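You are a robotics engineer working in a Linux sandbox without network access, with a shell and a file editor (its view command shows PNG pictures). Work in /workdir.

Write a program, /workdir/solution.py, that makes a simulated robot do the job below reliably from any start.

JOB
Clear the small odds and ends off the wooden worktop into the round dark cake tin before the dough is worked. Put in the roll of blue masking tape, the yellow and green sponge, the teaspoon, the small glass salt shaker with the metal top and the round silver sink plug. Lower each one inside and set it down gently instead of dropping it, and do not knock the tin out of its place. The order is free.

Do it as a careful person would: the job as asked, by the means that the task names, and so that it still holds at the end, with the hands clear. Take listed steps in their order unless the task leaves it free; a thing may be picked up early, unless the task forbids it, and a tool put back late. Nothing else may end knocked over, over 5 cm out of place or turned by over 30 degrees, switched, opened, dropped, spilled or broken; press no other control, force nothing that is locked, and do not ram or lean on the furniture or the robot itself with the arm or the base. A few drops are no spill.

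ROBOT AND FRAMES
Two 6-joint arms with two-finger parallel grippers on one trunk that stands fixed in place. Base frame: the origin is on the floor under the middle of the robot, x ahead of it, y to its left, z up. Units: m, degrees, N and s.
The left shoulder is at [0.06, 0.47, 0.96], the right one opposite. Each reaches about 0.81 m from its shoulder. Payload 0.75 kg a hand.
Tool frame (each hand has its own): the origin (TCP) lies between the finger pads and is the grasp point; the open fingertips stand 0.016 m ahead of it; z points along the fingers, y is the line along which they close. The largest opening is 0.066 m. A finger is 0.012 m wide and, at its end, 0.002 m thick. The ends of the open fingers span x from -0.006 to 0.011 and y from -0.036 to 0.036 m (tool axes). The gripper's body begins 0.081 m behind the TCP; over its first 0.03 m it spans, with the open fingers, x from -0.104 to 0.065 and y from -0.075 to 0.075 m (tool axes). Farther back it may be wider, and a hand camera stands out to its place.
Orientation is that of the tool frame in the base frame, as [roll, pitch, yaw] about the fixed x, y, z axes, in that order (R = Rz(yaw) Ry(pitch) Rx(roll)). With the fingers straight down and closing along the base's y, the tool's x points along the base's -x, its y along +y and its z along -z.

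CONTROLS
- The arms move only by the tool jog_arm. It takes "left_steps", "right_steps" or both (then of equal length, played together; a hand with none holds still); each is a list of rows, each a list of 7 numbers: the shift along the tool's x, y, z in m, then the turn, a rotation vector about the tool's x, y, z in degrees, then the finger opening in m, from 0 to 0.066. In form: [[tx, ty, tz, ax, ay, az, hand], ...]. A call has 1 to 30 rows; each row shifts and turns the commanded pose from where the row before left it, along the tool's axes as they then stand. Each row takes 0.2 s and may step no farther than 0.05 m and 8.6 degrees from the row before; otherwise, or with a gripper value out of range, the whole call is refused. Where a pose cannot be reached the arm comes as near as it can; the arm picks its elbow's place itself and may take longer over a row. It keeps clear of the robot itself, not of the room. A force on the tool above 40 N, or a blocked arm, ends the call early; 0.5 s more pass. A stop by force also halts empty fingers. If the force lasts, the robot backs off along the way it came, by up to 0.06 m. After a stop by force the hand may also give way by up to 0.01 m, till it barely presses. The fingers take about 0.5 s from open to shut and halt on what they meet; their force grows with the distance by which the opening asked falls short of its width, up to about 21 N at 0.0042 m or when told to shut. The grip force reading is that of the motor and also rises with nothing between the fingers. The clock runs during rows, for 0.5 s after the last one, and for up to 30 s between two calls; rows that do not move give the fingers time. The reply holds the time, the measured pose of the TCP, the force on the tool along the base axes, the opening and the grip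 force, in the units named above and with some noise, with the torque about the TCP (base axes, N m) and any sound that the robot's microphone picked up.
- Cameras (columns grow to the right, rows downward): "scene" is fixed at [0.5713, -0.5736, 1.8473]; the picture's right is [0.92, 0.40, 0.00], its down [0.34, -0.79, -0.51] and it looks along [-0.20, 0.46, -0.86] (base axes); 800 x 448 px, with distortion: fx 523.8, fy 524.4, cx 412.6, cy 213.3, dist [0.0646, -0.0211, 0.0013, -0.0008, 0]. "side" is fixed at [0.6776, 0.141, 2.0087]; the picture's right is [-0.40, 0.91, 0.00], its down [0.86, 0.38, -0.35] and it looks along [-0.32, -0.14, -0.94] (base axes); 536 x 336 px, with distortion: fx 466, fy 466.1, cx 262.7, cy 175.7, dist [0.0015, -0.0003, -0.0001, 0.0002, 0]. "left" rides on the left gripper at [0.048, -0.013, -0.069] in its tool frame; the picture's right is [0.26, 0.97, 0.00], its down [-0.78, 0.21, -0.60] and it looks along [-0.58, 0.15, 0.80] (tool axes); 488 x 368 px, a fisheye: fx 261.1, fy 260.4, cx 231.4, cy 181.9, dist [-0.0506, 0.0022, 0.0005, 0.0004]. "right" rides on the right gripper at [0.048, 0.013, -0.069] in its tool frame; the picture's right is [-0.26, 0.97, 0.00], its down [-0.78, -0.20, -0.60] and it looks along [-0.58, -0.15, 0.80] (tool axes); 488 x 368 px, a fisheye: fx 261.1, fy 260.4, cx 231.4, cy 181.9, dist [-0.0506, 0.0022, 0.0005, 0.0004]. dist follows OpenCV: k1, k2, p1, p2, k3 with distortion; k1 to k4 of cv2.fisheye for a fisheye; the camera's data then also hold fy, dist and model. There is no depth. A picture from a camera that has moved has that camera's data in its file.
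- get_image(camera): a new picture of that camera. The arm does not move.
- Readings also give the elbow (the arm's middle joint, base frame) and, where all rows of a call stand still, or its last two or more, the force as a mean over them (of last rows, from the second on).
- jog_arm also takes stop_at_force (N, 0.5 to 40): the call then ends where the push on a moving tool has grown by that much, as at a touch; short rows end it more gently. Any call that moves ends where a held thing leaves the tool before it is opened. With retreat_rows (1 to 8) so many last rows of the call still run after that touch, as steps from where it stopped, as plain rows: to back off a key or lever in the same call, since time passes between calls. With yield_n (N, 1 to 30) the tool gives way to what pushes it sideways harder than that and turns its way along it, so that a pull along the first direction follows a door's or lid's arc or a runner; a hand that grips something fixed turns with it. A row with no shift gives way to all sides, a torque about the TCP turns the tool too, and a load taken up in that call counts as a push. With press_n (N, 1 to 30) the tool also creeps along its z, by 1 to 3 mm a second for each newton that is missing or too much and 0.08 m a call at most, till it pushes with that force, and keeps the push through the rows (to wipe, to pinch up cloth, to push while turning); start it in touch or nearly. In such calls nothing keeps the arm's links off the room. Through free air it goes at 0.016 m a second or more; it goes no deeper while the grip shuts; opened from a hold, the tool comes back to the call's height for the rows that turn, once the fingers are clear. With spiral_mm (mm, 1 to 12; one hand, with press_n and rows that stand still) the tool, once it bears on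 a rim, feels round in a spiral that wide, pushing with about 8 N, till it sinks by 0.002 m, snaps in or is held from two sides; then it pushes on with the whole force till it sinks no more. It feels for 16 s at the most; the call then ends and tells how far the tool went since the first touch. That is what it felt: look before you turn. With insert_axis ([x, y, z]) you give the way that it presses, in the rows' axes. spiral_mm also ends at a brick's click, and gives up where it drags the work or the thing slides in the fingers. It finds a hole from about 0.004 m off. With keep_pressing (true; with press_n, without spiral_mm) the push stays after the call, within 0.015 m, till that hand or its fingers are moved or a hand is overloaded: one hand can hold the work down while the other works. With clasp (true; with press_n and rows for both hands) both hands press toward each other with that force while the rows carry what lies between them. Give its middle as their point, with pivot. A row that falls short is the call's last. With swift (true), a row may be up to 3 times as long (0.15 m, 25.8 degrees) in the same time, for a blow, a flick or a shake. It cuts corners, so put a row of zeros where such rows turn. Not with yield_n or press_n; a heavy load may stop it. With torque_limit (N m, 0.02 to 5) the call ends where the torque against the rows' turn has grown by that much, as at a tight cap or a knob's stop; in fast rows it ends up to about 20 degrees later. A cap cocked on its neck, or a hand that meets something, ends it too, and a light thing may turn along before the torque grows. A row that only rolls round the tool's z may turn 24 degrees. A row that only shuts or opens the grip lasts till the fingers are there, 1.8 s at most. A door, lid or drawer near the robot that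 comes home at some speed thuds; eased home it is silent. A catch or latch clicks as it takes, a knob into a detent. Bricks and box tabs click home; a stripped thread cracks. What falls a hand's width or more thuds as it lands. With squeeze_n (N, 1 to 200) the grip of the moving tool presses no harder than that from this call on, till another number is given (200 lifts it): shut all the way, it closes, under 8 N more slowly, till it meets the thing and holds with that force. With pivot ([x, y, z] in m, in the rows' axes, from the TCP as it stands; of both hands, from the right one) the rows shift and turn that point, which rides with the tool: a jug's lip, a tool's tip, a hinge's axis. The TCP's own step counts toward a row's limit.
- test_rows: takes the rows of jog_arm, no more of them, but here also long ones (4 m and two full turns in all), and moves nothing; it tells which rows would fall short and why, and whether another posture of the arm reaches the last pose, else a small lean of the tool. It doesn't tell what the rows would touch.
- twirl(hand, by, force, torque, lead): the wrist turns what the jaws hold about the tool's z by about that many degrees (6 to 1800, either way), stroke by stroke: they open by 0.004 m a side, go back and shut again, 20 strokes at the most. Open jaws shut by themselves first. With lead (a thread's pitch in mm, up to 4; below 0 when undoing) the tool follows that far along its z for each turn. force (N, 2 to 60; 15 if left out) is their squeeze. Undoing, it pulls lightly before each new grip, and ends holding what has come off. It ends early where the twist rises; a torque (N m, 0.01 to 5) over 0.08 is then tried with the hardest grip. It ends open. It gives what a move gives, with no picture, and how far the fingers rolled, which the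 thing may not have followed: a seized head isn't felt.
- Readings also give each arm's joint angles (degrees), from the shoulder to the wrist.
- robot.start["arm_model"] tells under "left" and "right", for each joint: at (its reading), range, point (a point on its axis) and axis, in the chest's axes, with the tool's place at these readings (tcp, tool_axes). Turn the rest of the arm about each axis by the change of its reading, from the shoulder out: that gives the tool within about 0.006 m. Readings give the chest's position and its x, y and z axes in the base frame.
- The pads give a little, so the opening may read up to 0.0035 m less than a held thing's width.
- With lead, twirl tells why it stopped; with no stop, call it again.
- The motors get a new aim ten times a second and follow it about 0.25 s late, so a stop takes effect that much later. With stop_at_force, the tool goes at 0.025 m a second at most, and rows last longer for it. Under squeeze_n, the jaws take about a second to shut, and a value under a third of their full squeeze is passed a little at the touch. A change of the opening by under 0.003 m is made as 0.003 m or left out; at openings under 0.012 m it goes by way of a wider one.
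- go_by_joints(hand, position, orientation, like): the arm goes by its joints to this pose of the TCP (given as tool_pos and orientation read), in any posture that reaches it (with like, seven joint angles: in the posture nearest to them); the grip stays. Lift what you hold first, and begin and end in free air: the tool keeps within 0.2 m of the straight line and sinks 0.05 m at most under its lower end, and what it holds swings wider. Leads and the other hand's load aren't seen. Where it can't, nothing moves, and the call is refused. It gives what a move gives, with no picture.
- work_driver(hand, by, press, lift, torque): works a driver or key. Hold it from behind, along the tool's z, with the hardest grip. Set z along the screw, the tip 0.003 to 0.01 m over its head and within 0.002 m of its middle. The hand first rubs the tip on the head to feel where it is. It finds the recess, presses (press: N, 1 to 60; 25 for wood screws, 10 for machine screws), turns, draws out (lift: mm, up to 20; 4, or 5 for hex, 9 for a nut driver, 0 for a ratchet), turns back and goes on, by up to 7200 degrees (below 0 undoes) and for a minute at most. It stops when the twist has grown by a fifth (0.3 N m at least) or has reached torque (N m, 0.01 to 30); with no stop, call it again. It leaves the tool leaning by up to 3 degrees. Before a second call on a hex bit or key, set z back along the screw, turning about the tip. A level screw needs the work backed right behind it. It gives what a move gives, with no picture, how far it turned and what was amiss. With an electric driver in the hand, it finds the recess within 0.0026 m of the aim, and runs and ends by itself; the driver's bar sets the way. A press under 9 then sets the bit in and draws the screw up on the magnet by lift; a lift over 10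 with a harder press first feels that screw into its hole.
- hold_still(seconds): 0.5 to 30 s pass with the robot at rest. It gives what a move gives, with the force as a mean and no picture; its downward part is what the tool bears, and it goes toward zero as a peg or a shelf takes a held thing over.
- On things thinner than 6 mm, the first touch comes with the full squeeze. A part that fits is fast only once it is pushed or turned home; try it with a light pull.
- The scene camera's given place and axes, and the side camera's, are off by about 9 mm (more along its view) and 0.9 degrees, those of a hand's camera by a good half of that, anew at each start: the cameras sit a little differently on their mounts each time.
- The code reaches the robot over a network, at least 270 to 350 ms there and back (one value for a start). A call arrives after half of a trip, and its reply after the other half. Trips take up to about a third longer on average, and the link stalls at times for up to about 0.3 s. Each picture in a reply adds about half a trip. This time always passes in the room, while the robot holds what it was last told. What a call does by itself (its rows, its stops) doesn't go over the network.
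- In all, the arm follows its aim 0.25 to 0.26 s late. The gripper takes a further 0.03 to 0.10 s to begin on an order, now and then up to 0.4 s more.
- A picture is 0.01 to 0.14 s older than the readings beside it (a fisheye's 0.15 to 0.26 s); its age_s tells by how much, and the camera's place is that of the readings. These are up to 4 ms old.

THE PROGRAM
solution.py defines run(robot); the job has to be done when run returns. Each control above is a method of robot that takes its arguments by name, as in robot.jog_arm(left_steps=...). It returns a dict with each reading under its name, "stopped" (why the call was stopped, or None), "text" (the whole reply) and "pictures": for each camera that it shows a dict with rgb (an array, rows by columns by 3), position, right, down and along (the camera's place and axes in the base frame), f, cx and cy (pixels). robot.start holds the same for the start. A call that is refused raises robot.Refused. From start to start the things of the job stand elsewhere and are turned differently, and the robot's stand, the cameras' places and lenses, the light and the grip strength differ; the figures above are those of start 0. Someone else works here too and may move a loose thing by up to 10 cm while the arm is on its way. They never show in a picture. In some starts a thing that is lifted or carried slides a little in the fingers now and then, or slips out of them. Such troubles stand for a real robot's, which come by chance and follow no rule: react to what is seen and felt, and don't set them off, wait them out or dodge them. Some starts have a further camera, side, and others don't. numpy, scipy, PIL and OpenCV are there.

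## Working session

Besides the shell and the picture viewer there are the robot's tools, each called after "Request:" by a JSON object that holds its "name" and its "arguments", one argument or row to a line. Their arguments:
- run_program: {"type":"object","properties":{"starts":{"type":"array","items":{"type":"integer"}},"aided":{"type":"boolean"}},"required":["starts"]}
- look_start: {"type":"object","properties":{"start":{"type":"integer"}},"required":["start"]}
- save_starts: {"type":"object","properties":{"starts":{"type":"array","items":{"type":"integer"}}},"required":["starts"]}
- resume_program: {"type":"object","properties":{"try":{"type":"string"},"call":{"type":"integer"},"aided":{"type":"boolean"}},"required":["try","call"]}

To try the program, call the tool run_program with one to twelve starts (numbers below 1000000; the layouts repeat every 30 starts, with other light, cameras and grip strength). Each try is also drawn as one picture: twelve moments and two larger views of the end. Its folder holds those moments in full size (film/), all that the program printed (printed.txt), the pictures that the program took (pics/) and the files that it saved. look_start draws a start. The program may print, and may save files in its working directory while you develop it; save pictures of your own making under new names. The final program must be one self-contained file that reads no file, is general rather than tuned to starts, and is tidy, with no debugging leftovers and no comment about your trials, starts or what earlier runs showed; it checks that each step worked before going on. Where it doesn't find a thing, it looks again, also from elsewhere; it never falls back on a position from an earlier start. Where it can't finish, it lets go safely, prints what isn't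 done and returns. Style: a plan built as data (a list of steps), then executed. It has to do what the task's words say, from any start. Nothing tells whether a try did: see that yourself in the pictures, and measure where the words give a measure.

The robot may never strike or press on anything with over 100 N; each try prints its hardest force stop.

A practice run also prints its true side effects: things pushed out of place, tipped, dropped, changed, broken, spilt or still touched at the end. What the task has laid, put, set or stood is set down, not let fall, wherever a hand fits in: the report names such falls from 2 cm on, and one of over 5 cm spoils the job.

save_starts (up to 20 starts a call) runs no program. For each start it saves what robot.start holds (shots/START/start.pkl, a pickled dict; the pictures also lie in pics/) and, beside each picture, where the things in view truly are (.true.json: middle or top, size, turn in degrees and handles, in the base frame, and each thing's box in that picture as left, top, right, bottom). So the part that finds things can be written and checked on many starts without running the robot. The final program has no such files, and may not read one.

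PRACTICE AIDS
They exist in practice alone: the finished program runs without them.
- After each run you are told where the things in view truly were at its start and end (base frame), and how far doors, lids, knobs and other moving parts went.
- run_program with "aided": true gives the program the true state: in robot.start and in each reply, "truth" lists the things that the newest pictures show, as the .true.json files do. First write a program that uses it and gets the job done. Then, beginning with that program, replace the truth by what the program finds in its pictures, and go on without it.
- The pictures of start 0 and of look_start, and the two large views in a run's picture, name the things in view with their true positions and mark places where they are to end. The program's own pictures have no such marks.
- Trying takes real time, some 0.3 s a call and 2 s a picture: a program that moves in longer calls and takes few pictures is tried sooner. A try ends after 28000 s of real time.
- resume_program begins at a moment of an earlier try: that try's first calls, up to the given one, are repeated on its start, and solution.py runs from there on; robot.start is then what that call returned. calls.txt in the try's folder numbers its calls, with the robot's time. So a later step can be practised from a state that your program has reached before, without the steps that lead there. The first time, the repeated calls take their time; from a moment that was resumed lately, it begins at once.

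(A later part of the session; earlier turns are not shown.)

View /tmp/m118.png

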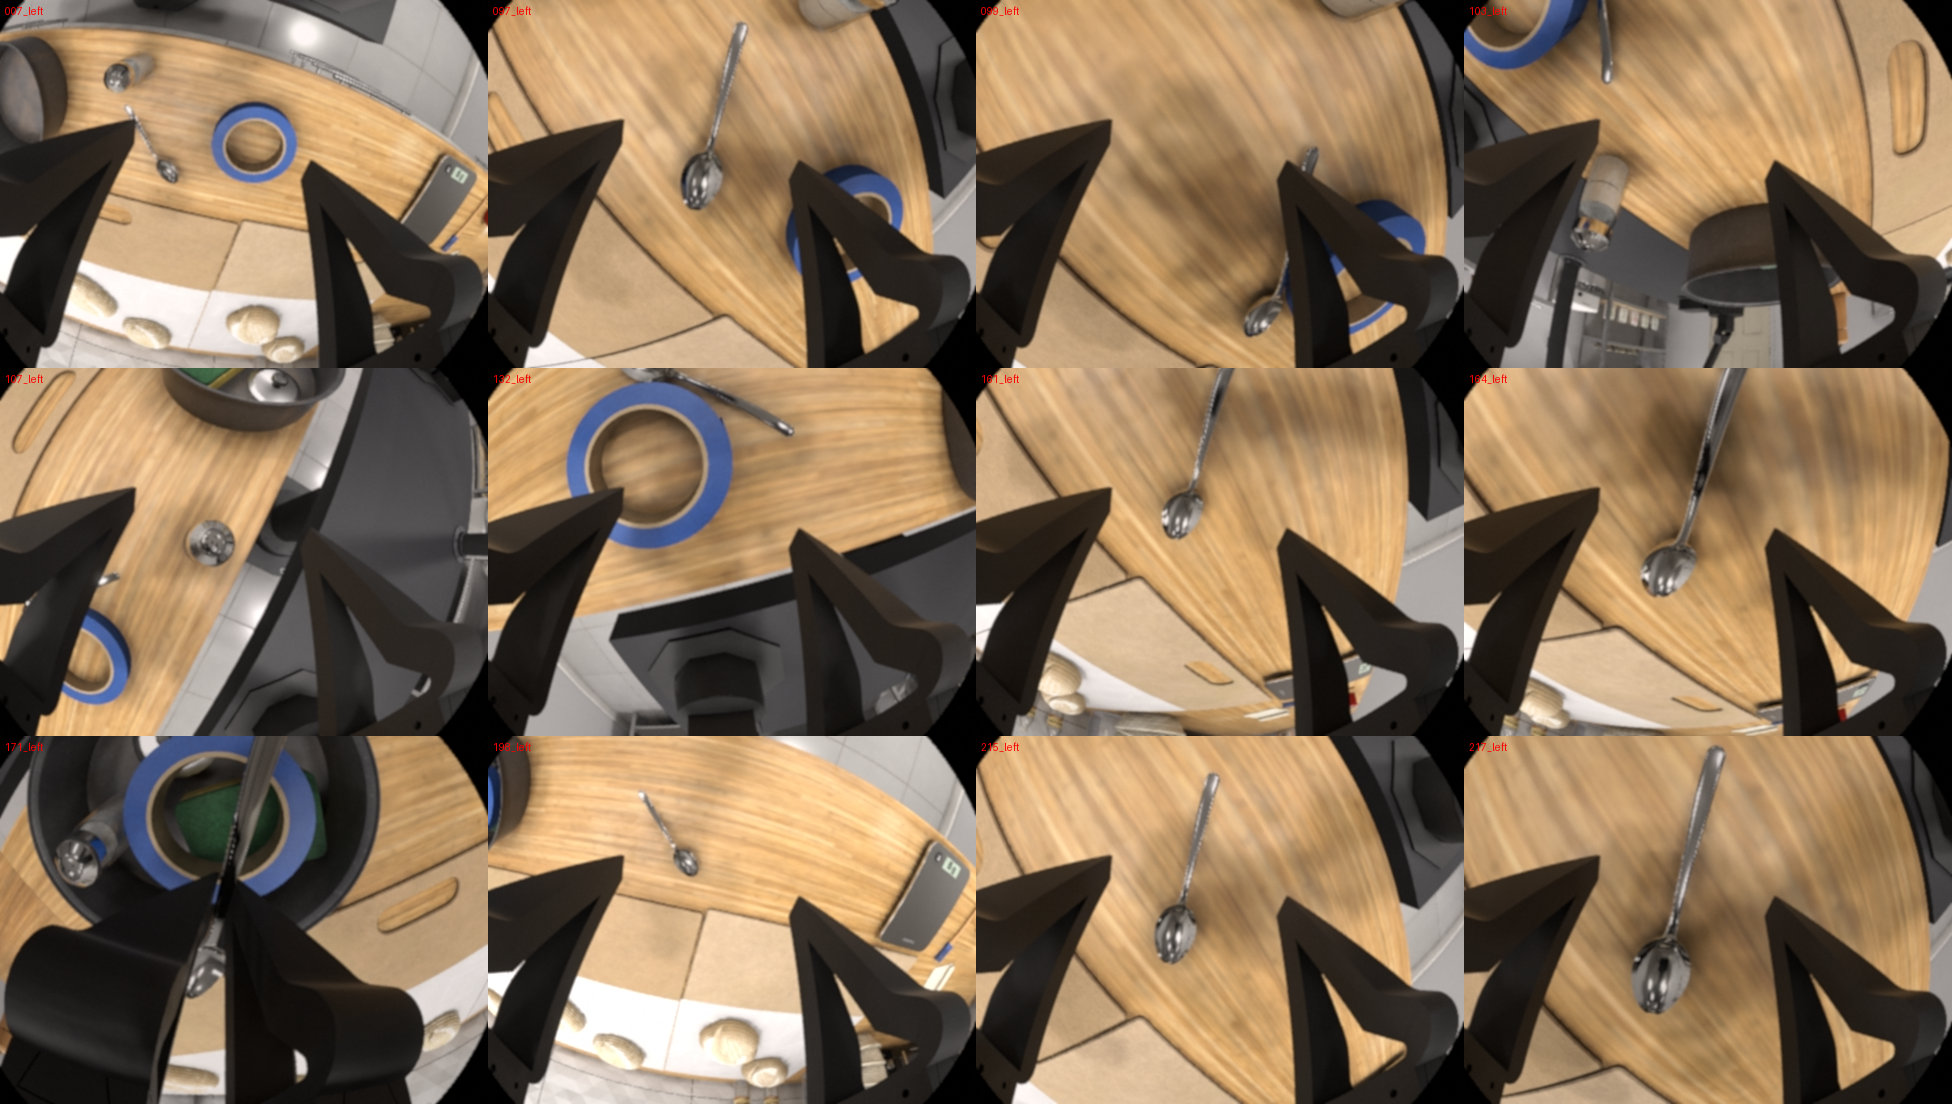

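Request:
{"name": "run_program", "arguments": {
  "starts": [124,125,126,127,128,129,130,131,132,133,134,135]
}}

```text
start 124: the program ran to its end; ended at 476 s after 178 calls; force stops 0; side effects: none; picture: runs/026_start124/film.png
truly, at the start (base frame, m): masking tape middle [0.427, 0.397, 0.912], turned -32.0 degrees; cake tin middle [0.436, -0.014, 0.937], turned 104.0 degrees; sponge middle [0.515, -0.328, 0.916]; teaspoon middle [0.557, 0.303, 0.907], turned 71.0 degrees; salt shaker middle [0.464, 0.274, 0.944], turned -29.0 degrees; plug middle [0.368, -0.201, 0.913], turned -93.0 degrees; salt mill middle [0.5, -0.53, 0.99], turned -90.0 degrees
truly, at the end (base frame, m): masking tape middle [0.442, 0.014, 0.951], turned -58.0 degrees; cake tin middle [0.436, -0.014, 0.937], turned 104.0 degrees; sponge middle [0.453, 0.023, 0.92]; teaspoon middle [0.452, 0.016, 0.939], turned 151.0 degrees; salt shaker middle [0.447, -0.08, 0.948], turned -58.0 degrees; plug middle [0.379, -0.023, 0.917], turned -81.0 degrees; salt mill middle [0.5, -0.53, 0.99], turned -90.0 degrees; kitchen scale tare button middle [0.359, 0.755, 0.919], slid to -0.0 (shut 0.0, open 0.002); kitchen scale middle [0.445, 0.81, 0.909], turned -90.0 degrees
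truly, parts that move: kitchen scale tare button slides from 0 (shut) to 2 (open) mm: -0 at the start, -0 to -0 on the way, -0 at the end; top tool unit drawer slides from 0 (shut) to 475 (open) mm: 0 at the start, 0 to 0 on the way, 0 at the end
plug: right hand, into the tin
sponge: right hand, into the tin
teaspoon: left hand, into the tin
salt shaker: left hand, into the tin
masking tape: left hand, into the tin
All five things are in the tin.

start 125: the program ran to its end; ended at 983 s after 385 calls; force stops 0; side effects: none; picture: runs/026_start125/film.png
truly, at the start (base frame, m): masking tape middle [0.494, 0.385, 0.912], turned -173.0 degrees; cake tin middle [0.401, 0.009, 0.937], turned 175.0 degrees; sponge middle [0.498, -0.2, 0.916]; teaspoon middle [0.508, 0.249, 0.907], turned -22.0 degrees; salt shaker middle [0.407, 0.16, 0.944], turned 87.0 degrees; plug middle [0.383, -0.183, 0.913], turned -106.0 degrees; salt mill middle [0.5, -0.48, 0.99], turned -90.0 degrees
truly, at the end (base frame, m): masking tape middle [0.413, 0.015, 0.947], turned 129.0 degrees; cake tin middle [0.401, 0.009, 0.937], turned 175.0 degrees; sponge middle [0.433, 0.031, 0.92]; teaspoon middle [0.42, 0.028, 0.938], turned -41.0 degrees; salt shaker middle [0.373, -0.048, 0.948], turned 28.0 degrees; plug middle [0.35, 0.02, 0.917], turned -75.0 degrees; salt mill middle [0.5, -0.48, 0.99], turned -90.0 degrees; kitchen scale tare button middle [0.359, 0.805, 0.919], slid to -0.0 (shut 0.0, open 0.002)
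truly, parts that move: kitchen scale tare button slides from 0 (shut) to 2 (open) mm: -0 at the start, -0 to -0 on the way, -0 at the end; top tool unit drawer slides from 0 (shut) to 475 (open) mm: 0 at the start, 0 to 0 on the way, 0 at the end; second tool unit drawer slides from 0 (shut) to 475 (open) mm: 0 at the start, 0 to 0 on the way, 0 at the end
plug: right hand, into the tin
sponge: right hand, into the tin
teaspoon: left hand, into the tin
salt shaker: left hand, into the tin
salt shaker: left hand, into the tin
Setback: the salt shaker is not where it was
salt shaker: left hand, into the tin
salt shaker: left hand, into the tin
masking tape: left hand, into the tin
Setback: the tin is not where it was
masking tape: left hand, into the tin
Setback: the tin is not where it was
masking tape: left hand, into the tin
Setback: the tin is not where it was
masking tape: left hand, into the tin
Setback: the tin is not where it was
masking tape: left hand, into the tin
All five things are in the tin.

start 126: the program ran to its end; ended at 496 s after 185 calls; force stops 0; side effects: none; picture: runs/026_start126/film.png
truly, at the start (base frame, m): masking tape middle [0.424, 0.362, 0.912], turned 105.0 degrees; cake tin middle [0.4, -0.052, 0.937], turned -83.0 degrees; sponge middle [0.388, -0.379, 0.916]; teaspoon middle [0.454, 0.15, 0.907], turned -137.0 degrees; salt shaker middle [0.351, 0.11, 0.944], turned -104.0 degrees; plug middle [0.416, -0.233, 0.913], turned 123.0 degrees
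truly, at the end (base frame, m): masking tape middle [0.386, -0.062, 0.949], turned 18.0 degrees; cake tin middle [0.4, -0.052, 0.937], turned -83.0 degrees; sponge middle [0.377, -0.085, 0.92]; teaspoon middle [0.37, -0.07, 0.939], turned -42.0 degrees; salt shaker middle [0.463, -0.033, 0.948], turned -149.0 degrees; plug middle [0.391, 0.0, 0.917], turned 149.0 degrees; salt mill middle [0.45, -0.53, 0.99], turned -90.0 degrees; kitchen scale tare button middle [0.309, 0.755, 0.919], slid to -0.0 (shut 0.0, open 0.002); kitchen scale middle [0.395, 0.81, 0.909], turned -90.0 degrees
truly, parts that move: kitchen scale tare button slides from 0 (shut) to 2 (open) mm: -0 at the start, -0 to -0 on the way, -0 at the end; top tool unit drawer slides from 0 (shut) to 475 (open) mm: 0 at the start, 0 to 0 on the way, 0 at the end
plug: right hand, into the tin
sponge: right hand, into the tin
teaspoon: left hand, into the tin
salt shaker: right hand, into the tin
masking tape: left hand, into the tin
masking tape: left hand, into the tin
masking tape: left hand, into the tin
All five things are in the tin.

start 127: the program ran to its end; ended at 468 s after 166 calls; force stops 0; side effects: none; picture: runs/026_start127/film.png
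truly, at the start (base frame, m): masking tape middle [0.319, 0.438, 0.912], turned 104.0 degrees; cake tin middle [0.383, 0.01, 0.937], turned -90.0 degrees; sponge middle [0.407, -0.242, 0.916]; teaspoon middle [0.39, 0.224, 0.907], turned -64.0 degrees; salt shaker middle [0.243, 0.157, 0.944], turned 133.0 degrees; plug middle [0.287, -0.206, 0.913], turned 118.0 degrees; salt mill middle [0.4, -0.48, 0.99], turned -90.0 degrees
truly, at the end (base frame, m): masking tape middle [0.38, 0.028, 0.954], turned 57.0 degrees; cake tin middle [0.383, 0.01, 0.937], turned -90.0 degrees; sponge middle [0.375, 0.049, 0.92]; teaspoon middle [0.359, 0.034, 0.939], turned 11.0 degrees; salt shaker middle [0.376, -0.048, 0.948], turned 134.0 degrees; plug middle [0.434, -0.008, 0.917], turned 103.0 degrees; salt mill middle [0.4, -0.48, 0.99], turned -90.0 degrees; kitchen scale tare button middle [0.259, 0.805, 0.919], slid to -0.0 (shut 0.0, open 0.002); kitchen scale middle [0.345, 0.86, 0.909], turned -90.0 degrees
truly, parts that move: kitchen scale tare button slides from 0 (shut) to 2 (open) mm: -0 at the start, -0 to -0 on the way, -0 at the end; right pantry cupboard door turns from 0 (shut) to 108 (open) degrees: 0 at the start, 0 to 0 on the way, 0 at the end; left pantry cupboard door turns from 0 (shut) to 108 (open) degrees: 0 at the start, 0 to 0 on the way, 0 at the end
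plug: right hand, into the tin
sponge: right hand, into the tin
teaspoon: left hand, into the tin
salt shaker: left hand, into the tin
masking tape: left hand, into the tin
All five things are in the tin.

start 128: the program ran to its end; ended at 495 s after 177 calls; force stops 0; side effects: none; picture: runs/026_start128/film.png
truly, at the start (base frame, m): masking tape middle [0.391, 0.362, 0.912], turned 166.0 degrees; cake tin middle [0.352, -0.11, 0.937], turned -7.0 degrees; sponge middle [0.437, -0.398, 0.916]; teaspoon middle [0.34, 0.173, 0.907], turned 164.0 degrees; salt shaker middle [0.401, 0.075, 0.944], turned -68.0 degrees; plug middle [0.274, -0.446, 0.913], turned 72.0 degrees; kitchen scale tare button middle [0.259, 0.705, 0.919], slid to -0.0 (shut 0.0, open 0.002); kitchen scale middle [0.345, 0.76, 0.909], turned -90.0 degrees; top tool unit drawer middle [0.462, 0.559, 0.77], slid to 0.0 (shut 0.0, open 0.475)
truly, at the end (base frame, m): masking tape middle [0.32, -0.106, 0.952], turned 118.0 degrees; cake tin middle [0.352, -0.11, 0.937], turned -7.0 degrees; sponge middle [0.317, -0.097, 0.92]; teaspoon middle [0.325, -0.112, 0.937], turned 103.0 degrees; salt shaker middle [0.414, -0.097, 0.948], turned -98.0 degrees; plug middle [0.382, -0.153, 0.917], turned 103.0 degrees; salt mill middle [0.4, -0.58, 0.99], turned -90.0 degrees; kitchen scale tare button middle [0.259, 0.705, 0.919], slid to -0.0 (shut 0.0, open 0.002); kitchen scale middle [0.345, 0.76, 0.909], turned -90.0 degrees
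truly, parts that move: kitchen scale tare button slides from 0 (shut) to 2 (open) mm: -0 at the start, -0 to -0 on the way, -0 at the end; top tool unit drawer slides from 0 (shut) to 475 (open) mm: 0 at the start, 0 to 0 on the way, 0 at the end; right pantry cupboard door turns from 0 (shut) to 108 (open) degrees: 0 at the start, 0 to 0 on the way, 0 at the end
plug: right hand, into the tin
sponge: right hand, into the tin
teaspoon: left hand, into the tin
salt shaker: right hand, into the tin
masking tape: left hand, into the tin
All five things are in the tin.

start 129: the program ran to its end; ended at 444 s after 171 calls; force stops 0; side effects: none; picture: runs/026_start129/film.png
truly, at the start (base frame, m): masking tape middle [0.378, 0.396, 0.912], turned -28.0 degrees; cake tin middle [0.398, 0.006, 0.937], turned -163.0 degrees; sponge middle [0.476, -0.205, 0.916]; teaspoon middle [0.48, 0.209, 0.908], turned -21.0 degrees; salt shaker middle [0.345, 0.202, 0.944], turned -88.0 degrees; plug middle [0.376, -0.276, 0.913], turned 159.0 degrees; salt mill middle [0.45, -0.43, 0.99], turned -90.0 degrees
truly, at the end (base frame, m): masking tape middle [0.396, 0.039, 0.954], turned -72.0 degrees; cake tin middle [0.399, 0.007, 0.937], turned -163.0 degrees; sponge middle [0.39, 0.04, 0.92]; teaspoon middle [0.383, 0.033, 0.94], turned 13.0 degrees; salt shaker middle [0.389, -0.056, 0.948], turned -103.0 degrees; plug middle [0.448, -0.009, 0.917], turned 160.0 degrees; salt mill middle [0.45, -0.43, 0.99], turned -90.0 degrees; kitchen scale tare button middle [0.309, 0.855, 0.919], slid to -0.0 (shut 0.0, open 0.002)
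truly, parts that move: kitchen scale tare button slides from 0 (shut) to 2 (open) mm: -0 at the start, -0 to -0 on the way, -0 at the end
plug: right hand, into the tin
sponge: right hand, into the tin
teaspoon: left hand, into the tin
salt shaker: left hand, into the tin
masking tape: left hand, into the tin
All five things are in the tin.

start 130: the program ran to its end; ended at 571 s after 220 calls; force stops 0; side effects: none; picture: runs/026_start130/film.png
truly, at the start (base frame, m): masking tape middle [0.377, 0.376, 0.912], turned -140.0 degrees; cake tin middle [0.433, -0.09, 0.937], turned -90.0 degrees; sponge middle [0.43, -0.284, 0.916]; teaspoon middle [0.407, 0.043, 0.907], turned 179.0 degrees; salt shaker middle [0.311, 0.238, 0.944], turned -21.0 degrees; plug middle [0.305, -0.402, 0.913], turned 68.0 degrees; kitchen scale tare button middle [0.309, 0.705, 0.919], slid to -0.0 (shut 0.0, open 0.002); kitchen scale middle [0.395, 0.76, 0.909], turned -90.0 degrees
truly, at the end (base frame, m): masking tape middle [0.424, -0.111, 0.95], turned -79.0 degrees; cake tin middle [0.434, -0.095, 0.937], turned -89.0 degrees; sponge middle [0.404, -0.114, 0.92]; teaspoon middle [0.407, -0.122, 0.94], turned 135.0 degrees; salt shaker middle [0.457, -0.033, 0.948], turned -51.0 degrees; plug middle [0.485, -0.109, 0.917], turned 85.0 degrees; salt mill middle [0.45, -0.58, 0.99], turned -90.0 degrees; kitchen scale tare button middle [0.309, 0.705, 0.919], slid to -0.0 (shut 0.0, open 0.002); kitchen scale middle [0.395, 0.76, 0.909], turned -90.0 degrees
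truly, parts that move: kitchen scale tare button slides from 0 (shut) to 2 (open) mm: -0 at the start, -0 to -0 on the way, -0 at the end; right pantry cupboard door turns from 0 (shut) to 108 (open) degrees: 0 at the start, 0 to 0 on the way, 0 at the end; left pantry cupboard door turns from 0 (shut) to 108 (open) degrees: 0 at the start, 0 to 0 on the way, 0 at the end; top tool unit drawer slides from 0 (shut) to 475 (open) mm: 0 at the start, 0 to 0 on the way, 0 at the end
plug: right hand, into the tin
sponge: right hand, into the tin
teaspoon: left hand, into the tin
salt shaker: left hand, to a handier place
salt shaker: right hand, into the tin
masking tape: left hand, to a handier place
masking tape: right hand, into the tin
All five things are in the tin.

start 131: the program ran to its end; ended at 453 s after 175 calls; force stops 0; side effects: none; picture: runs/026_start131/film.png
truly, at the start (base frame, m): masking tape middle [0.426, 0.303, 0.912], turned 4.0 degrees; cake tin middle [0.374, -0.078, 0.937], turned -178.0 degrees; sponge middle [0.444, -0.477, 0.916]; teaspoon middle [0.476, 0.108, 0.907], turned -19.0 degrees; salt shaker middle [0.39, 0.205, 0.944], turned 176.0 degrees; plug middle [0.415, -0.323, 0.913], turned 156.0 degrees
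truly, at the end (base frame, m): masking tape middle [0.362, -0.088, 0.947], turned -43.0 degrees; cake tin middle [0.373, -0.077, 0.937], turned -178.0 degrees; sponge middle [0.354, -0.115, 0.92]; teaspoon middle [0.343, -0.089, 0.937], turned -55.0 degrees; salt shaker middle [0.374, -0.014, 0.948], turned 145.0 degrees; plug middle [0.423, -0.065, 0.917], turned 166.0 degrees; salt mill middle [0.45, -0.58, 0.99], turned -90.0 degrees; kitchen scale tare button middle [0.309, 0.705, 0.919], slid to -0.0 (shut 0.0, open 0.002); kitchen scale middle [0.395, 0.76, 0.909], turned -90.0 degrees
truly, parts that move: kitchen scale tare button slides from 0 (shut) to 2 (open) mm: -0 at the start, -0 to -0 on the way, -0 at the end
plug: right hand, into the tin
sponge: right hand, into the tin
teaspoon: left hand, into the tin
salt shaker: left hand, into the tin
masking tape: left hand, into the tin
All five things are in the tin.

start 132: the program ran to its end; ended at 503 s after 196 calls; force stops 0; side effects: none; picture: runs/026_start132/film.png
truly, at the start (base frame, m): masking tape middle [0.44, 0.416, 0.912], turned -65.0 degrees; cake tin middle [0.376, -0.079, 0.937], turned -70.0 degrees; sponge middle [0.471, -0.31, 0.916]; teaspoon middle [0.423, 0.154, 0.907], turned 77.0 degrees; salt shaker middle [0.312, 0.241, 0.944], turned -121.0 degrees; plug middle [0.319, -0.312, 0.913], turned 47.0 degrees
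truly, at the end (base frame, m): masking tape middle [0.366, -0.078, 0.95], turned -122.0 degrees; cake tin middle [0.376, -0.079, 0.937], turned -70.0 degrees; sponge middle [0.342, -0.069, 0.92]; teaspoon middle [0.349, -0.087, 0.938], turned 78.0 degrees; salt shaker middle [0.437, -0.055, 0.948], turned -167.0 degrees; plug middle [0.411, -0.12, 0.917], turned 48.0 degrees; salt mill middle [0.45, -0.53, 0.99], turned -90.0 degrees; kitchen scale tare button middle [0.309, 0.755, 0.919], slid to -0.0 (shut 0.0, open 0.002); kitchen scale middle [0.395, 0.81, 0.909], turned -90.0 degrees
truly, parts that move: kitchen scale tare button slides from 0 (shut) to 2 (open) mm: -0 at the start, -0 to -0 on the way, -0 at the end; right pantry cupboard door turns from 0 (shut) to 108 (open) degrees: 0 at the start, 0 to 0 on the way, 0 at the end; left pantry cupboard door turns from 0 (shut) to 108 (open) degrees: 0 at the start, 0 to 0 on the way, 0 at the end
plug: right hand, into the tin
sponge: right hand, into the tin
teaspoon: left hand, into the tin
salt shaker: left hand, to a handier place
salt shaker: right hand, into the tin
masking tape: left hand, into the tin
All five things are in the tin.

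start 133: the program ran to its end; ended at 487 s after 180 calls; force stops 0; side effects: none; picture: runs/026_start133/film.png
truly, at the start (base frame, m): masking tape middle [0.426, 0.355, 0.912], turned 93.0 degrees; cake tin middle [0.384, -0.053, 0.937], turned 94.0 degrees; sponge middle [0.49, -0.24, 0.916]; teaspoon middle [0.383, 0.133, 0.907], turned 9.0 degrees; salt shaker middle [0.379, 0.208, 0.944], turned 83.0 degrees; plug middle [0.396, -0.255, 0.913], turned -51.0 degrees; salt mill middle [0.45, -0.48, 0.99], turned -90.0 degrees
truly, at the end (base frame, m): masking tape middle [0.365, -0.057, 0.95], turned 53.0 degrees; cake tin middle [0.384, -0.053, 0.937], turned 94.0 degrees; sponge middle [0.345, -0.065, 0.92]; teaspoon middle [0.349, -0.046, 0.938], turned -79.0 degrees; salt shaker middle [0.441, -0.062, 0.948], turned 68.0 degrees; plug middle [0.402, 0.0, 0.917], turned -35.0 degrees; salt mill middle [0.45, -0.48, 0.99], turned -90.0 degrees; kitchen scale tare button middle [0.309, 0.805, 0.919], slid to -0.0 (shut 0.0, open 0.002)
truly, parts that move: kitchen scale tare button slides from 0 (shut) to 2 (open) mm: -0 at the start, -0 to -0 on the way, -0 at the end
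plug: right hand, into the tin
sponge: right hand, into the tin
teaspoon: left hand, into the tin
salt shaker: left hand, into the tin
masking tape: left hand, into the tin
All five things are in the tin.

start 134: the program ran to its end; ended at 1030 s after 348 calls; force stops 0; side effects: masking tape on the floor; masking tape was dropped, not set down; picture: runs/026_start134/film.png
truly, at the start (base frame, m): masking tape middle [0.399, 0.407, 0.912], turned 13.0 degrees; cake tin middle [0.455, -0.106, 0.937], turned -2.0 degrees; sponge middle [0.54, -0.29, 0.916]; teaspoon middle [0.504, 0.157, 0.907], turned -171.0 degrees; salt shaker middle [0.384, 0.107, 0.944], turned 2.0 degrees; plug middle [0.45, -0.335, 0.913], turned 67.0 degrees; salt mill middle [0.5, -0.53, 0.99], turned -90.0 degrees
truly, at the end (base frame, m): masking tape middle [0.197, 0.152, 0.051], turned 65.0 degrees; cake tin middle [0.456, -0.107, 0.937], turned -3.0 degrees; sponge middle [0.445, -0.077, 0.92]; teaspoon middle [0.453, -0.087, 0.938], turned 130.0 degrees; salt shaker middle [0.451, -0.165, 0.948], turned -12.0 degrees; plug middle [0.509, -0.126, 0.917], turned 75.0 degrees; salt mill middle [0.5, -0.53, 0.99], turned -90.0 degrees; kitchen scale middle [0.445, 0.81, 0.909], turned -90.0 degrees
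truly, parts that move: kitchen scale tare button slides from 0 (shut) to 2 (open) mm: -0 at the start, -0 to -0 on the way, -0 at the end; top tool unit drawer slides from 0 (shut) to 475 (open) mm: 0 at the start, 0 to 0 on the way, 0 at the end; right pantry cupboard door turns from 0 (shut) to 108 (open) degrees: 0 at the start, 0 to 0 on the way, 0 at the end; second tool unit drawer slides from 0 (shut) to 475 (open) mm: 0 at the start, 0 to 0 on the way, 0 at the end; left pantry cupboard door turns from 0 (shut) to 108 (open) degrees: 0 at the start, 0 to 0 on the way, 0 at the end
plug: right hand, into the tin
sponge: right hand, into the tin
teaspoon: left hand, to a handier place
teaspoon: left hand, into the tin
salt shaker: right hand, into the tin
Setback: the load has left the right hand
toppled salt shaker: right hand, to a handier place
toppled salt shaker: left hand, to a handier place
toppled salt shaker: right hand, to a handier place
toppled salt shaker: left hand, to a handier place
salt shaker: right hand, into the tin
masking tape: left hand, to a handier place
Setback: the load has left the left hand
masking tape: left hand, to a handier place
masking tape: left hand, to a handier place
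masking tape: right hand, into the tin
Setback: the load has left the right hand
Not done: masking tape

start 135: the program ran to its end; ended at 463 s after 179 calls; force stops 0; side effects: none; picture: runs/026_start135/film.png
truly, at the start (base frame, m): masking tape middle [0.459, 0.277, 0.912], turned 86.0 degrees; cake tin middle [0.375, -0.042, 0.937], turned -112.0 degrees; sponge middle [0.458, -0.309, 0.916]; teaspoon middle [0.44, 0.162, 0.907], turned 158.0 degrees; salt shaker middle [0.294, 0.245, 0.944], turned 146.0 degrees; plug middle [0.343, -0.286, 0.913], turned -16.0 degrees
truly, at the end (base frame, m): masking tape middle [0.366, -0.027, 0.952], turned 36.0 degrees; cake tin middle [0.376, -0.042, 0.937], turned -112.0 degrees; sponge middle [0.342, -0.014, 0.92]; teaspoon middle [0.347, -0.039, 0.939], turned 66.0 degrees; salt shaker middle [0.399, -0.111, 0.948], turned 132.0 degrees; plug middle [0.427, -0.03, 0.917], turned -1.0 degrees; salt mill middle [0.45, -0.53, 0.99], turned -90.0 degrees; kitchen scale tare button middle [0.309, 0.755, 0.919], slid to -0.0 (shut 0.0, open 0.002); kitchen scale middle [0.395, 0.81, 0.909], turned -90.0 degrees
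truly, parts that move: kitchen scale tare button slides from 0 (shut) to 2 (open) mm: -0 at the start, -0 to -0 on the way, -0 at the end; top tool unit drawer slides from 0 (shut) to 475 (open) mm: 0 at the start, 0 to 0 on the way, 0 at the end
plug: right hand, into the tin
sponge: right hand, into the tin
teaspoon: left hand, into the tin
salt shaker: left hand, into the tin
masking tape: left hand, into the tin
All five things are in the tin.
```

View /workdir/runs/026_start134/film.png

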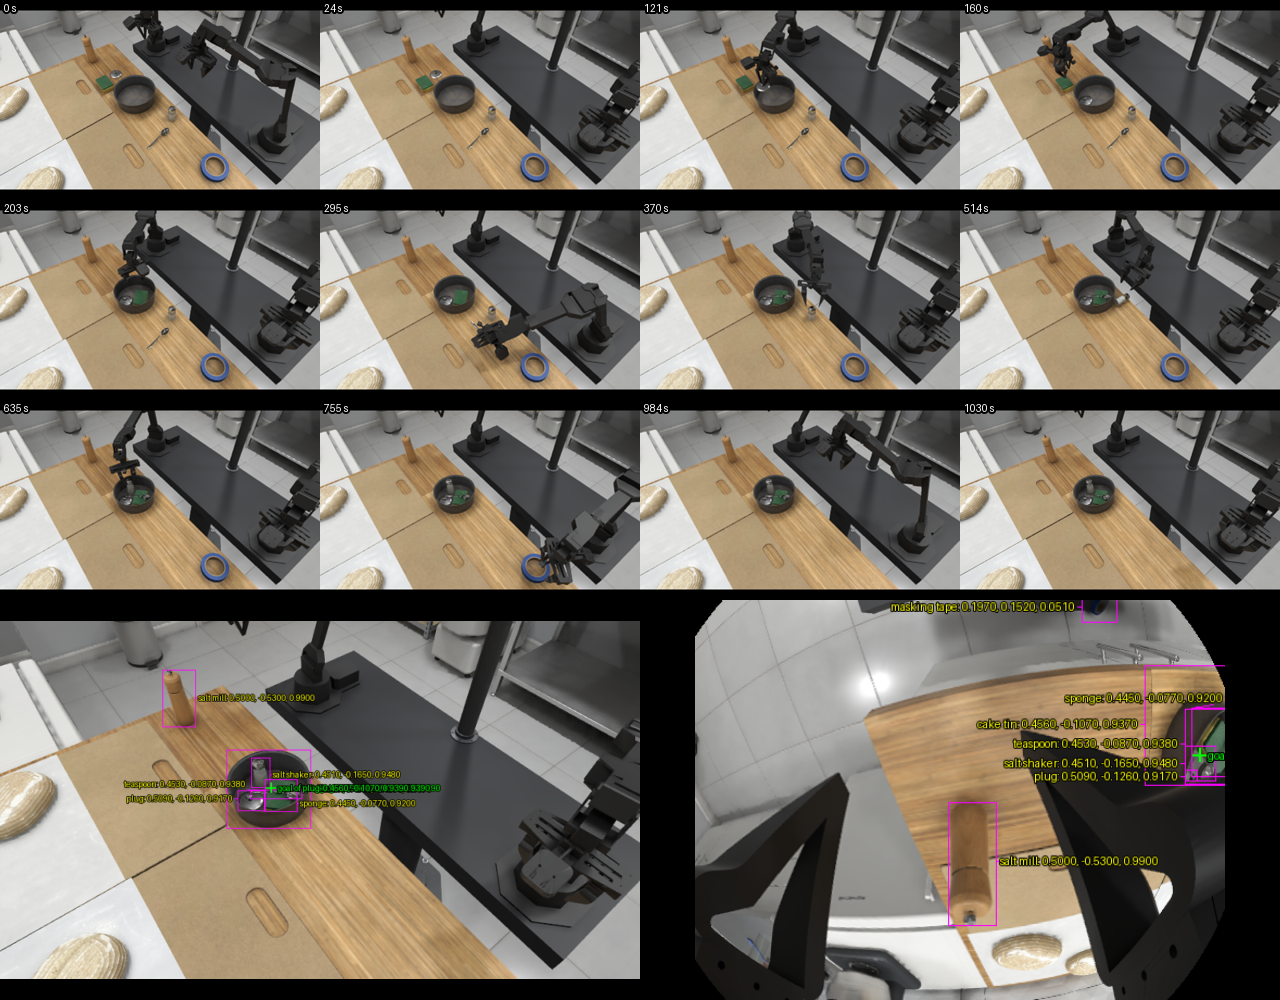

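```bash
cd /workdir; cat src/b_arm.py src/d_hand.py
```

```text
# ---------------------------------------------------------------- arm and gripper

SHOULDERS = {"left": np.array([0.06, 0.47, 0.96]), "right": np.array([0.06, -0.47, 0.96])}
UPPER_ARM, FOREARM, WRIST = 0.3059, 0.3, 0.1997
LEAST_BEND, STRETCHED_BEND, MOST_PITCH = np.radians([31, 50, 122])
WIDE_OPEN = 0.066
EMPTY_WIDTH = 0.002
FINGERTIP = np.array([0.003, 0, 0.016])

HAND_BODY = np.vstack([
    patch((-0.022, -0.075, -0.078), (0.026, -0.075, -0.078), (-0.022, 0.075, -0.078)),
    patch((-0.022, -0.075, -0.11), (0.026, -0.075, -0.11), (-0.022, 0.075, -0.11), 0.03),
    patch((-0.04, -0.04, -0.085), (0.04, -0.04, -0.085), (-0.04, 0.04, -0.085), 0.02),
    patch((0.04, -0.028, -0.07), (0.065, -0.028, -0.081), (0.04, 0.028, -0.07)),
    patch((-0.04, -0.025, -0.1), (-0.095, -0.025, -0.092), (-0.04, 0.025, -0.1)),
    patch((-0.105, -0.025, -0.1), (-0.115, -0.025, -0.14), (-0.105, 0.025, -0.1), 0.02),
    *(circle(0.045, z, 10) for z in (-0.12, -0.16, -0.2, -0.24))])


def finger_points(opening):
    return FINGERTIP + np.array([[x * (0.005 + 0.25 * back), side * (opening / 2 + y * (0.002 + 0.33 * back)), -back]
                                 for side in (-1, 1) for back in np.linspace(0, 0.08, 9)
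                                 for x, y in ((-1, 0), (1, 0), (-1, 1), (0, 1), (1, 1))])


def hand_points(opening):
    return np.vstack([finger_points(opening), HAND_BODY])


def attitude(yaw=0.0, lean=0.0, cant=0.0):
    """Fingers down, leaning toward the yaw about the line along which they close, then canted sideways."""
    return turn(2, yaw) @ turn(0, cant) @ turn(1, np.pi - lean)


def joints_for(side, position, rotation, limited=False):
    """Swing, lift, elbow bend, forearm roll, wrist pitch and wrist roll for a tool pose.

    If limited, the elbow and the wrist stay off their ends, and the pose is met as nearly as that allows.
    """
    wrist = position - WRIST * rotation[..., 2] - SHOULDERS[side]
    distance = np.linalg.norm(wrist, axis=-1)
    swing = np.arctan2(wrist[..., 1], wrist[..., 0])
    cosine = (distance ** 2 - UPPER_ARM ** 2 - FOREARM ** 2) / (2 * UPPER_ARM * FOREARM)
    bend = np.maximum(np.arccos(np.clip(cosine, -1, 1)), LEAST_BEND if limited else 0)
    lift = np.arcsin(wrist[..., 2] / distance) + np.arctan2(FOREARM * np.sin(bend), UPPER_ARM + FOREARM * np.cos(bend))
    rest = turn(1, lift - bend) @ turn(2, -swing) @ rotation @ turn(1, -np.pi / 2)
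    pitch = np.minimum(np.arccos(np.clip(rest[..., 0, 0], -1, 1)), MOST_PITCH if limited else np.pi)
    return np.stack([swing, lift, bend, np.arctan2(rest[..., 1, 0], -rest[..., 2, 0]),
                     pitch, np.arctan2(rest[..., 0, 1], rest[..., 0, 2])], -1)


def tool_at(side, joints):
    swing, lift, bend, roll, pitch, twist = np.moveaxis(joints, -1, 0)
    upper = turn(2, swing) @ turn(1, -lift)
    fore = upper @ turn(1, bend)
    tool = fore @ turn(0, roll) @ turn(1, pitch) @ turn(0, twist) @ turn(1, np.pi / 2)
    return SHOULDERS[side] + UPPER_ARM * upper[..., 0] + FOREARM * fore[..., 0] + WRIST * tool[..., 2], tool


def joint_room(joints):
    """How far a posture stays inside the range in which the arm moves freely, counted like a clearance."""
    _, _, bend, roll, pitch, twist = np.moveaxis(np.degrees(joints), -1, 0)
    wrist = np.min([125 - np.abs(roll), pitch - 10, 123 - pitch, 172 - np.abs(twist)], axis=0)
    return np.minimum(0.0014 * (bend - 27), 0.0025 * wrist)


def joint_play(joints):
    """How far each joint sags from its command, and how far friction lets it trail."""
    level = np.cos(joints[1] - joints[2])
    load = 0.55 * np.cos(joints[1]) + 0.45 * level
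    return np.radians([[0, 1.8 * load, -0.45 * level, 0, 0, 0], [0.17, 0.3 + 1.15 * load, 0.42, 0.15, 0.22, 0.18]])


# ---------------------------------------------------------------- moving a hand

def paced(side, path, speed):
    """Resample a joint path into rows that start and end softly; speed is in metres a row."""
    positions, _ = tool_at(side, path)
    cost = np.maximum(np.linalg.norm(np.diff(positions, axis=0), axis=1) / speed,
                      np.abs(np.diff(path, axis=0)).max(1) / 0.13)
    run = np.r_[0, np.cumsum(cost + 1e-9)]
    count = int(1.3 * run[-1]) + 1
    share = np.arange(1, count + 1) / count
    share -= 0.6 * np.sin(2 * np.pi * share) / (2 * np.pi)
    return np.stack([np.interp(share * run[-1], run, joint) for joint in path.T], -1)


def straight(side, start, end):
    """The joint path of a straight line between two tool poses."""
    share = np.linspace(0, 1, 16)[:, None]
    swing = Rotation.from_matrix(start[1].T @ end[1]).as_rotvec()
    return joints_for(side, start[0] + share * (end[0] - start[0]), start[1] @ spin(share * swing), limited=True)


class Hand:
    """One arm with its gripper and camera. Poses asked of it are true ones: its known tilt is taken out."""

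    def __init__(self, robot, side):
        self.robot, self.side = robot, side
        self.read(robot.start)
        self.aim = self.joints + joint_play(self.joints)[0]
        self.opening = WIDE_OPEN
        self.tilt = np.zeros(3)
        self.aligned = False
        self.load = None
        self.least_width = 0.0
        self.brightest = None
        self.mount = None
        self.calibrations = 0

    def read(self, reply):
        self.position = np.array(reply[f"{self.side}_tool_pos"])
        self.rotation = Rotation.from_euler("xyz", reply[f"{self.side}_orientation"], degrees=True).as_matrix()
        self.joints = joints_for(self.side, self.position, self.rotation)
        self.width = reply[f"{self.side}_gripper_width"]
        self.stopped = reply["stopped"] or ""

    @property
    def pose(self):
        return self.position, spin(self.tilt) @ self.rotation

    def send(self, rows, **options):
        for first in range(0, len(rows), 30):
            steps = np.array(rows[first:first + 30], float).tolist()
            try:
                self.read(self.robot.jog_arm(**{f"{self.side}_steps": steps}, **options))
            except self.robot.Refused as refusal:
                raise Setback(f"a move of the {self.side} hand was refused ({refusal})") from refusal
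            if self.stopped:
                break

    def follow(self, path, **options):
        """Lead the joints through a path, commanding ahead by their sag and friction."""
        rows, joints, aim = [], self.joints, self.aim
        position, rotation = tool_at(self.side, aim)
        for goal in path:
            sag, friction = joint_play(goal)
            lead = np.clip(aim - joints - sag + friction * (goal - joints) / np.radians(0.03), -friction, friction)
            joints, aim = goal, goal + sag + lead
            next_position, next_rotation = tool_at(self.side, aim)
            shift = rotation.T @ (next_position - position)
            swing = Rotation.from_matrix(rotation.T @ next_rotation).as_rotvec()
            count = int(max(np.linalg.norm(shift) / 0.049, np.linalg.norm(swing) / 0.148)) + 1
            rows += [[*spin(-swing * i / count) @ shift / count, *np.degrees(swing / count), self.opening]
                     for i in range(count)]
            position, rotation = next_position, next_rotation
        self.send(rows + [[0] * 6 + [self.opening]], **options)
        self.aim = self.joints if self.stopped else aim + self.joints - joints

    def go(self, route, tolerance):
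        """Follow the joint path that route() gives from where the hand stands.

        It goes on after a stop if the load has only slid, or if the arm is so straight that friction reads as a force.
        """
        for _ in range(3):
            path = route()
            self.follow(path)
            if "left the tool" not in self.stopped and not (self.stopped and self.joints[2] < STRETCHED_BEND):
                break
            self.set_opening(self.opening)
            self.check_load()
        self.check_load()
        short = np.linalg.norm(tool_at(self.side, path[-1])[0] - self.position)
        if self.stopped or short > tolerance:
            raise Setback(f"the {self.side} hand ended {short * 1000:.0f} mm short ({self.stopped or 'held up'})")

    def check_load(self):
        if self.load is not None and self.width < self.least_width:
            self.load = None
            raise Setback(f"the load has left the {self.side} hand")

    def move(self, position, rotation=None, speed=0.015, tolerance=0.02):
        """Go in a straight line."""
        end = position, self.rotation if rotation is None else spin(-self.tilt) @ rotation
        self.go(lambda: paced(self.side, straight(self.side, (self.position, self.rotation), end), speed), tolerance)

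    def room(self, positions, rotations, solids):
        """Clearance of the hand and its load from the things and the worktop at true poses."""
        cloud = hand_points(max(self.opening, self.width))
        if self.load is not None:
            cloud = np.vstack([cloud, self.load])
        points = positions[..., None, :] + cloud @ np.swapaxes(rotations, -1, -2)
        return np.minimum(clearance(points, solids), points[..., 2].min(-1) - TABLE)

    def route(self, position, rotation, solids, margin):
        """The lowest way to a pose that keeps a margin: straight up, across by the joints, straight down."""
        start, end = (self.position, self.rotation), (position, spin(-self.tilt) @ rotation)
        for height in np.arange(min(start[0][2], position[2]), 1.25, 0.01):
            tops = [(np.r_[at[:2], max(at[2], height)], turned) for at, turned in (start, end)]
            across = np.linspace(*(joints_for(self.side, *top, limited=True) for top in tops), 40)
            positions, rotations = tool_at(self.side, across)
            if self.room(positions, spin(self.tilt) @ rotations, solids).min() >= margin:
                legs = (straight(self.side, start, tops[0]), across, straight(self.side, tops[1], end))
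                return np.vstack([paced(self.side, leg, 0.035 if self.load is None else 0.025) for leg in legs])
        raise Setback(f"no clear way for the {self.side} hand")

    def travel(self, position, rotation, solids, margin):
        self.go(lambda: self.route(position, rotation, solids, margin), 0.03)

    def lower(self, position, rotation, deepest):
        """Sink to a pose, and on by up to deepest, until the hand stays behind its command. True if it did.

        The joints' friction swamps the force reading, so a touch is told by the height alone.
        """
        stalls = 0
        while (above := self.position[2] - position[2]) > 0.0015 - deepest:
            drop = np.clip(above - 0.008, 0.004, 0.03)
            self.move(position + (above - drop) * UP, rotation, speed=0.006, tolerance=0.04)
            behind = self.position[2] - position[2] - above + drop
            stalls = stalls + 1 if behind > min(0.6 * drop, 0.008) else 0
            if stalls >= (1 if above < 0.004 else 2):
                return True
        return False

    def set_opening(self, opening, step=WIDE_OPEN, **options):
        """Move the fingers, gently if the step is small."""
        self.opening = opening
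        for _ in range(4):
            widths = np.linspace(self.width, opening, int(abs(opening - self.width) / step) + 2)[1:]
            self.send([[0] * 6 + [width] for width in np.clip([*widths, opening], 0, WIDE_OPEN)], **options)
            if self.width > opening - 0.004:
                break

    def is_empty(self):
        """Feel between the fingers, and open them wide if nothing is there."""
        self.set_opening(0)
        if self.width < EMPTY_WIDTH:
            self.set_opening(WIDE_OPEN)
        return self.opening == WIDE_OPEN

    def withdraw(self):
        """Loosen the fingers, rise clear, and open wide."""
        self.load = None
        if self.opening < WIDE_OPEN or self.position[2] < TABLE + 0.1:
            self.set_opening(min(self.width + 0.012, WIDE_OPEN), 0.004)
            self.move(self.position + 0.08 * UP, tolerance=0.1)
            self.set_opening(WIDE_OPEN)

    def look(self):
        """A view from the hand's camera, with the fingers and the load left out."""
        picture = self.robot.get_image(camera=self.side)["pictures"][self.side]
        if self.mount is None or (self.width > WIDE_OPEN - 0.001 and self.calibrations < 4):
            self.brightest = picture["rgb"] if self.brightest is None else np.maximum(self.brightest, picture["rgb"])
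            nominal = View(picture)
            mount = self.rotation.T @ (nominal.origin - self.position), nominal.axes @ self.rotation
            *self.mount, quality = calibrate({**picture, "rgb": self.brightest}, *mount)
            self.calibrations += quality > 0.5
        origin, axes = self.position + self.rotation @ self.mount[0], self.mount[1] @ self.rotation.T
        view = View(picture, origin, axes, self.position, self.side)
        for body in [*np.split(finger_points(self.width), 2), *([] if self.load is None else [self.load])]:
            view = view.without(self.position + body @ self.rotation.T)
        return view
```

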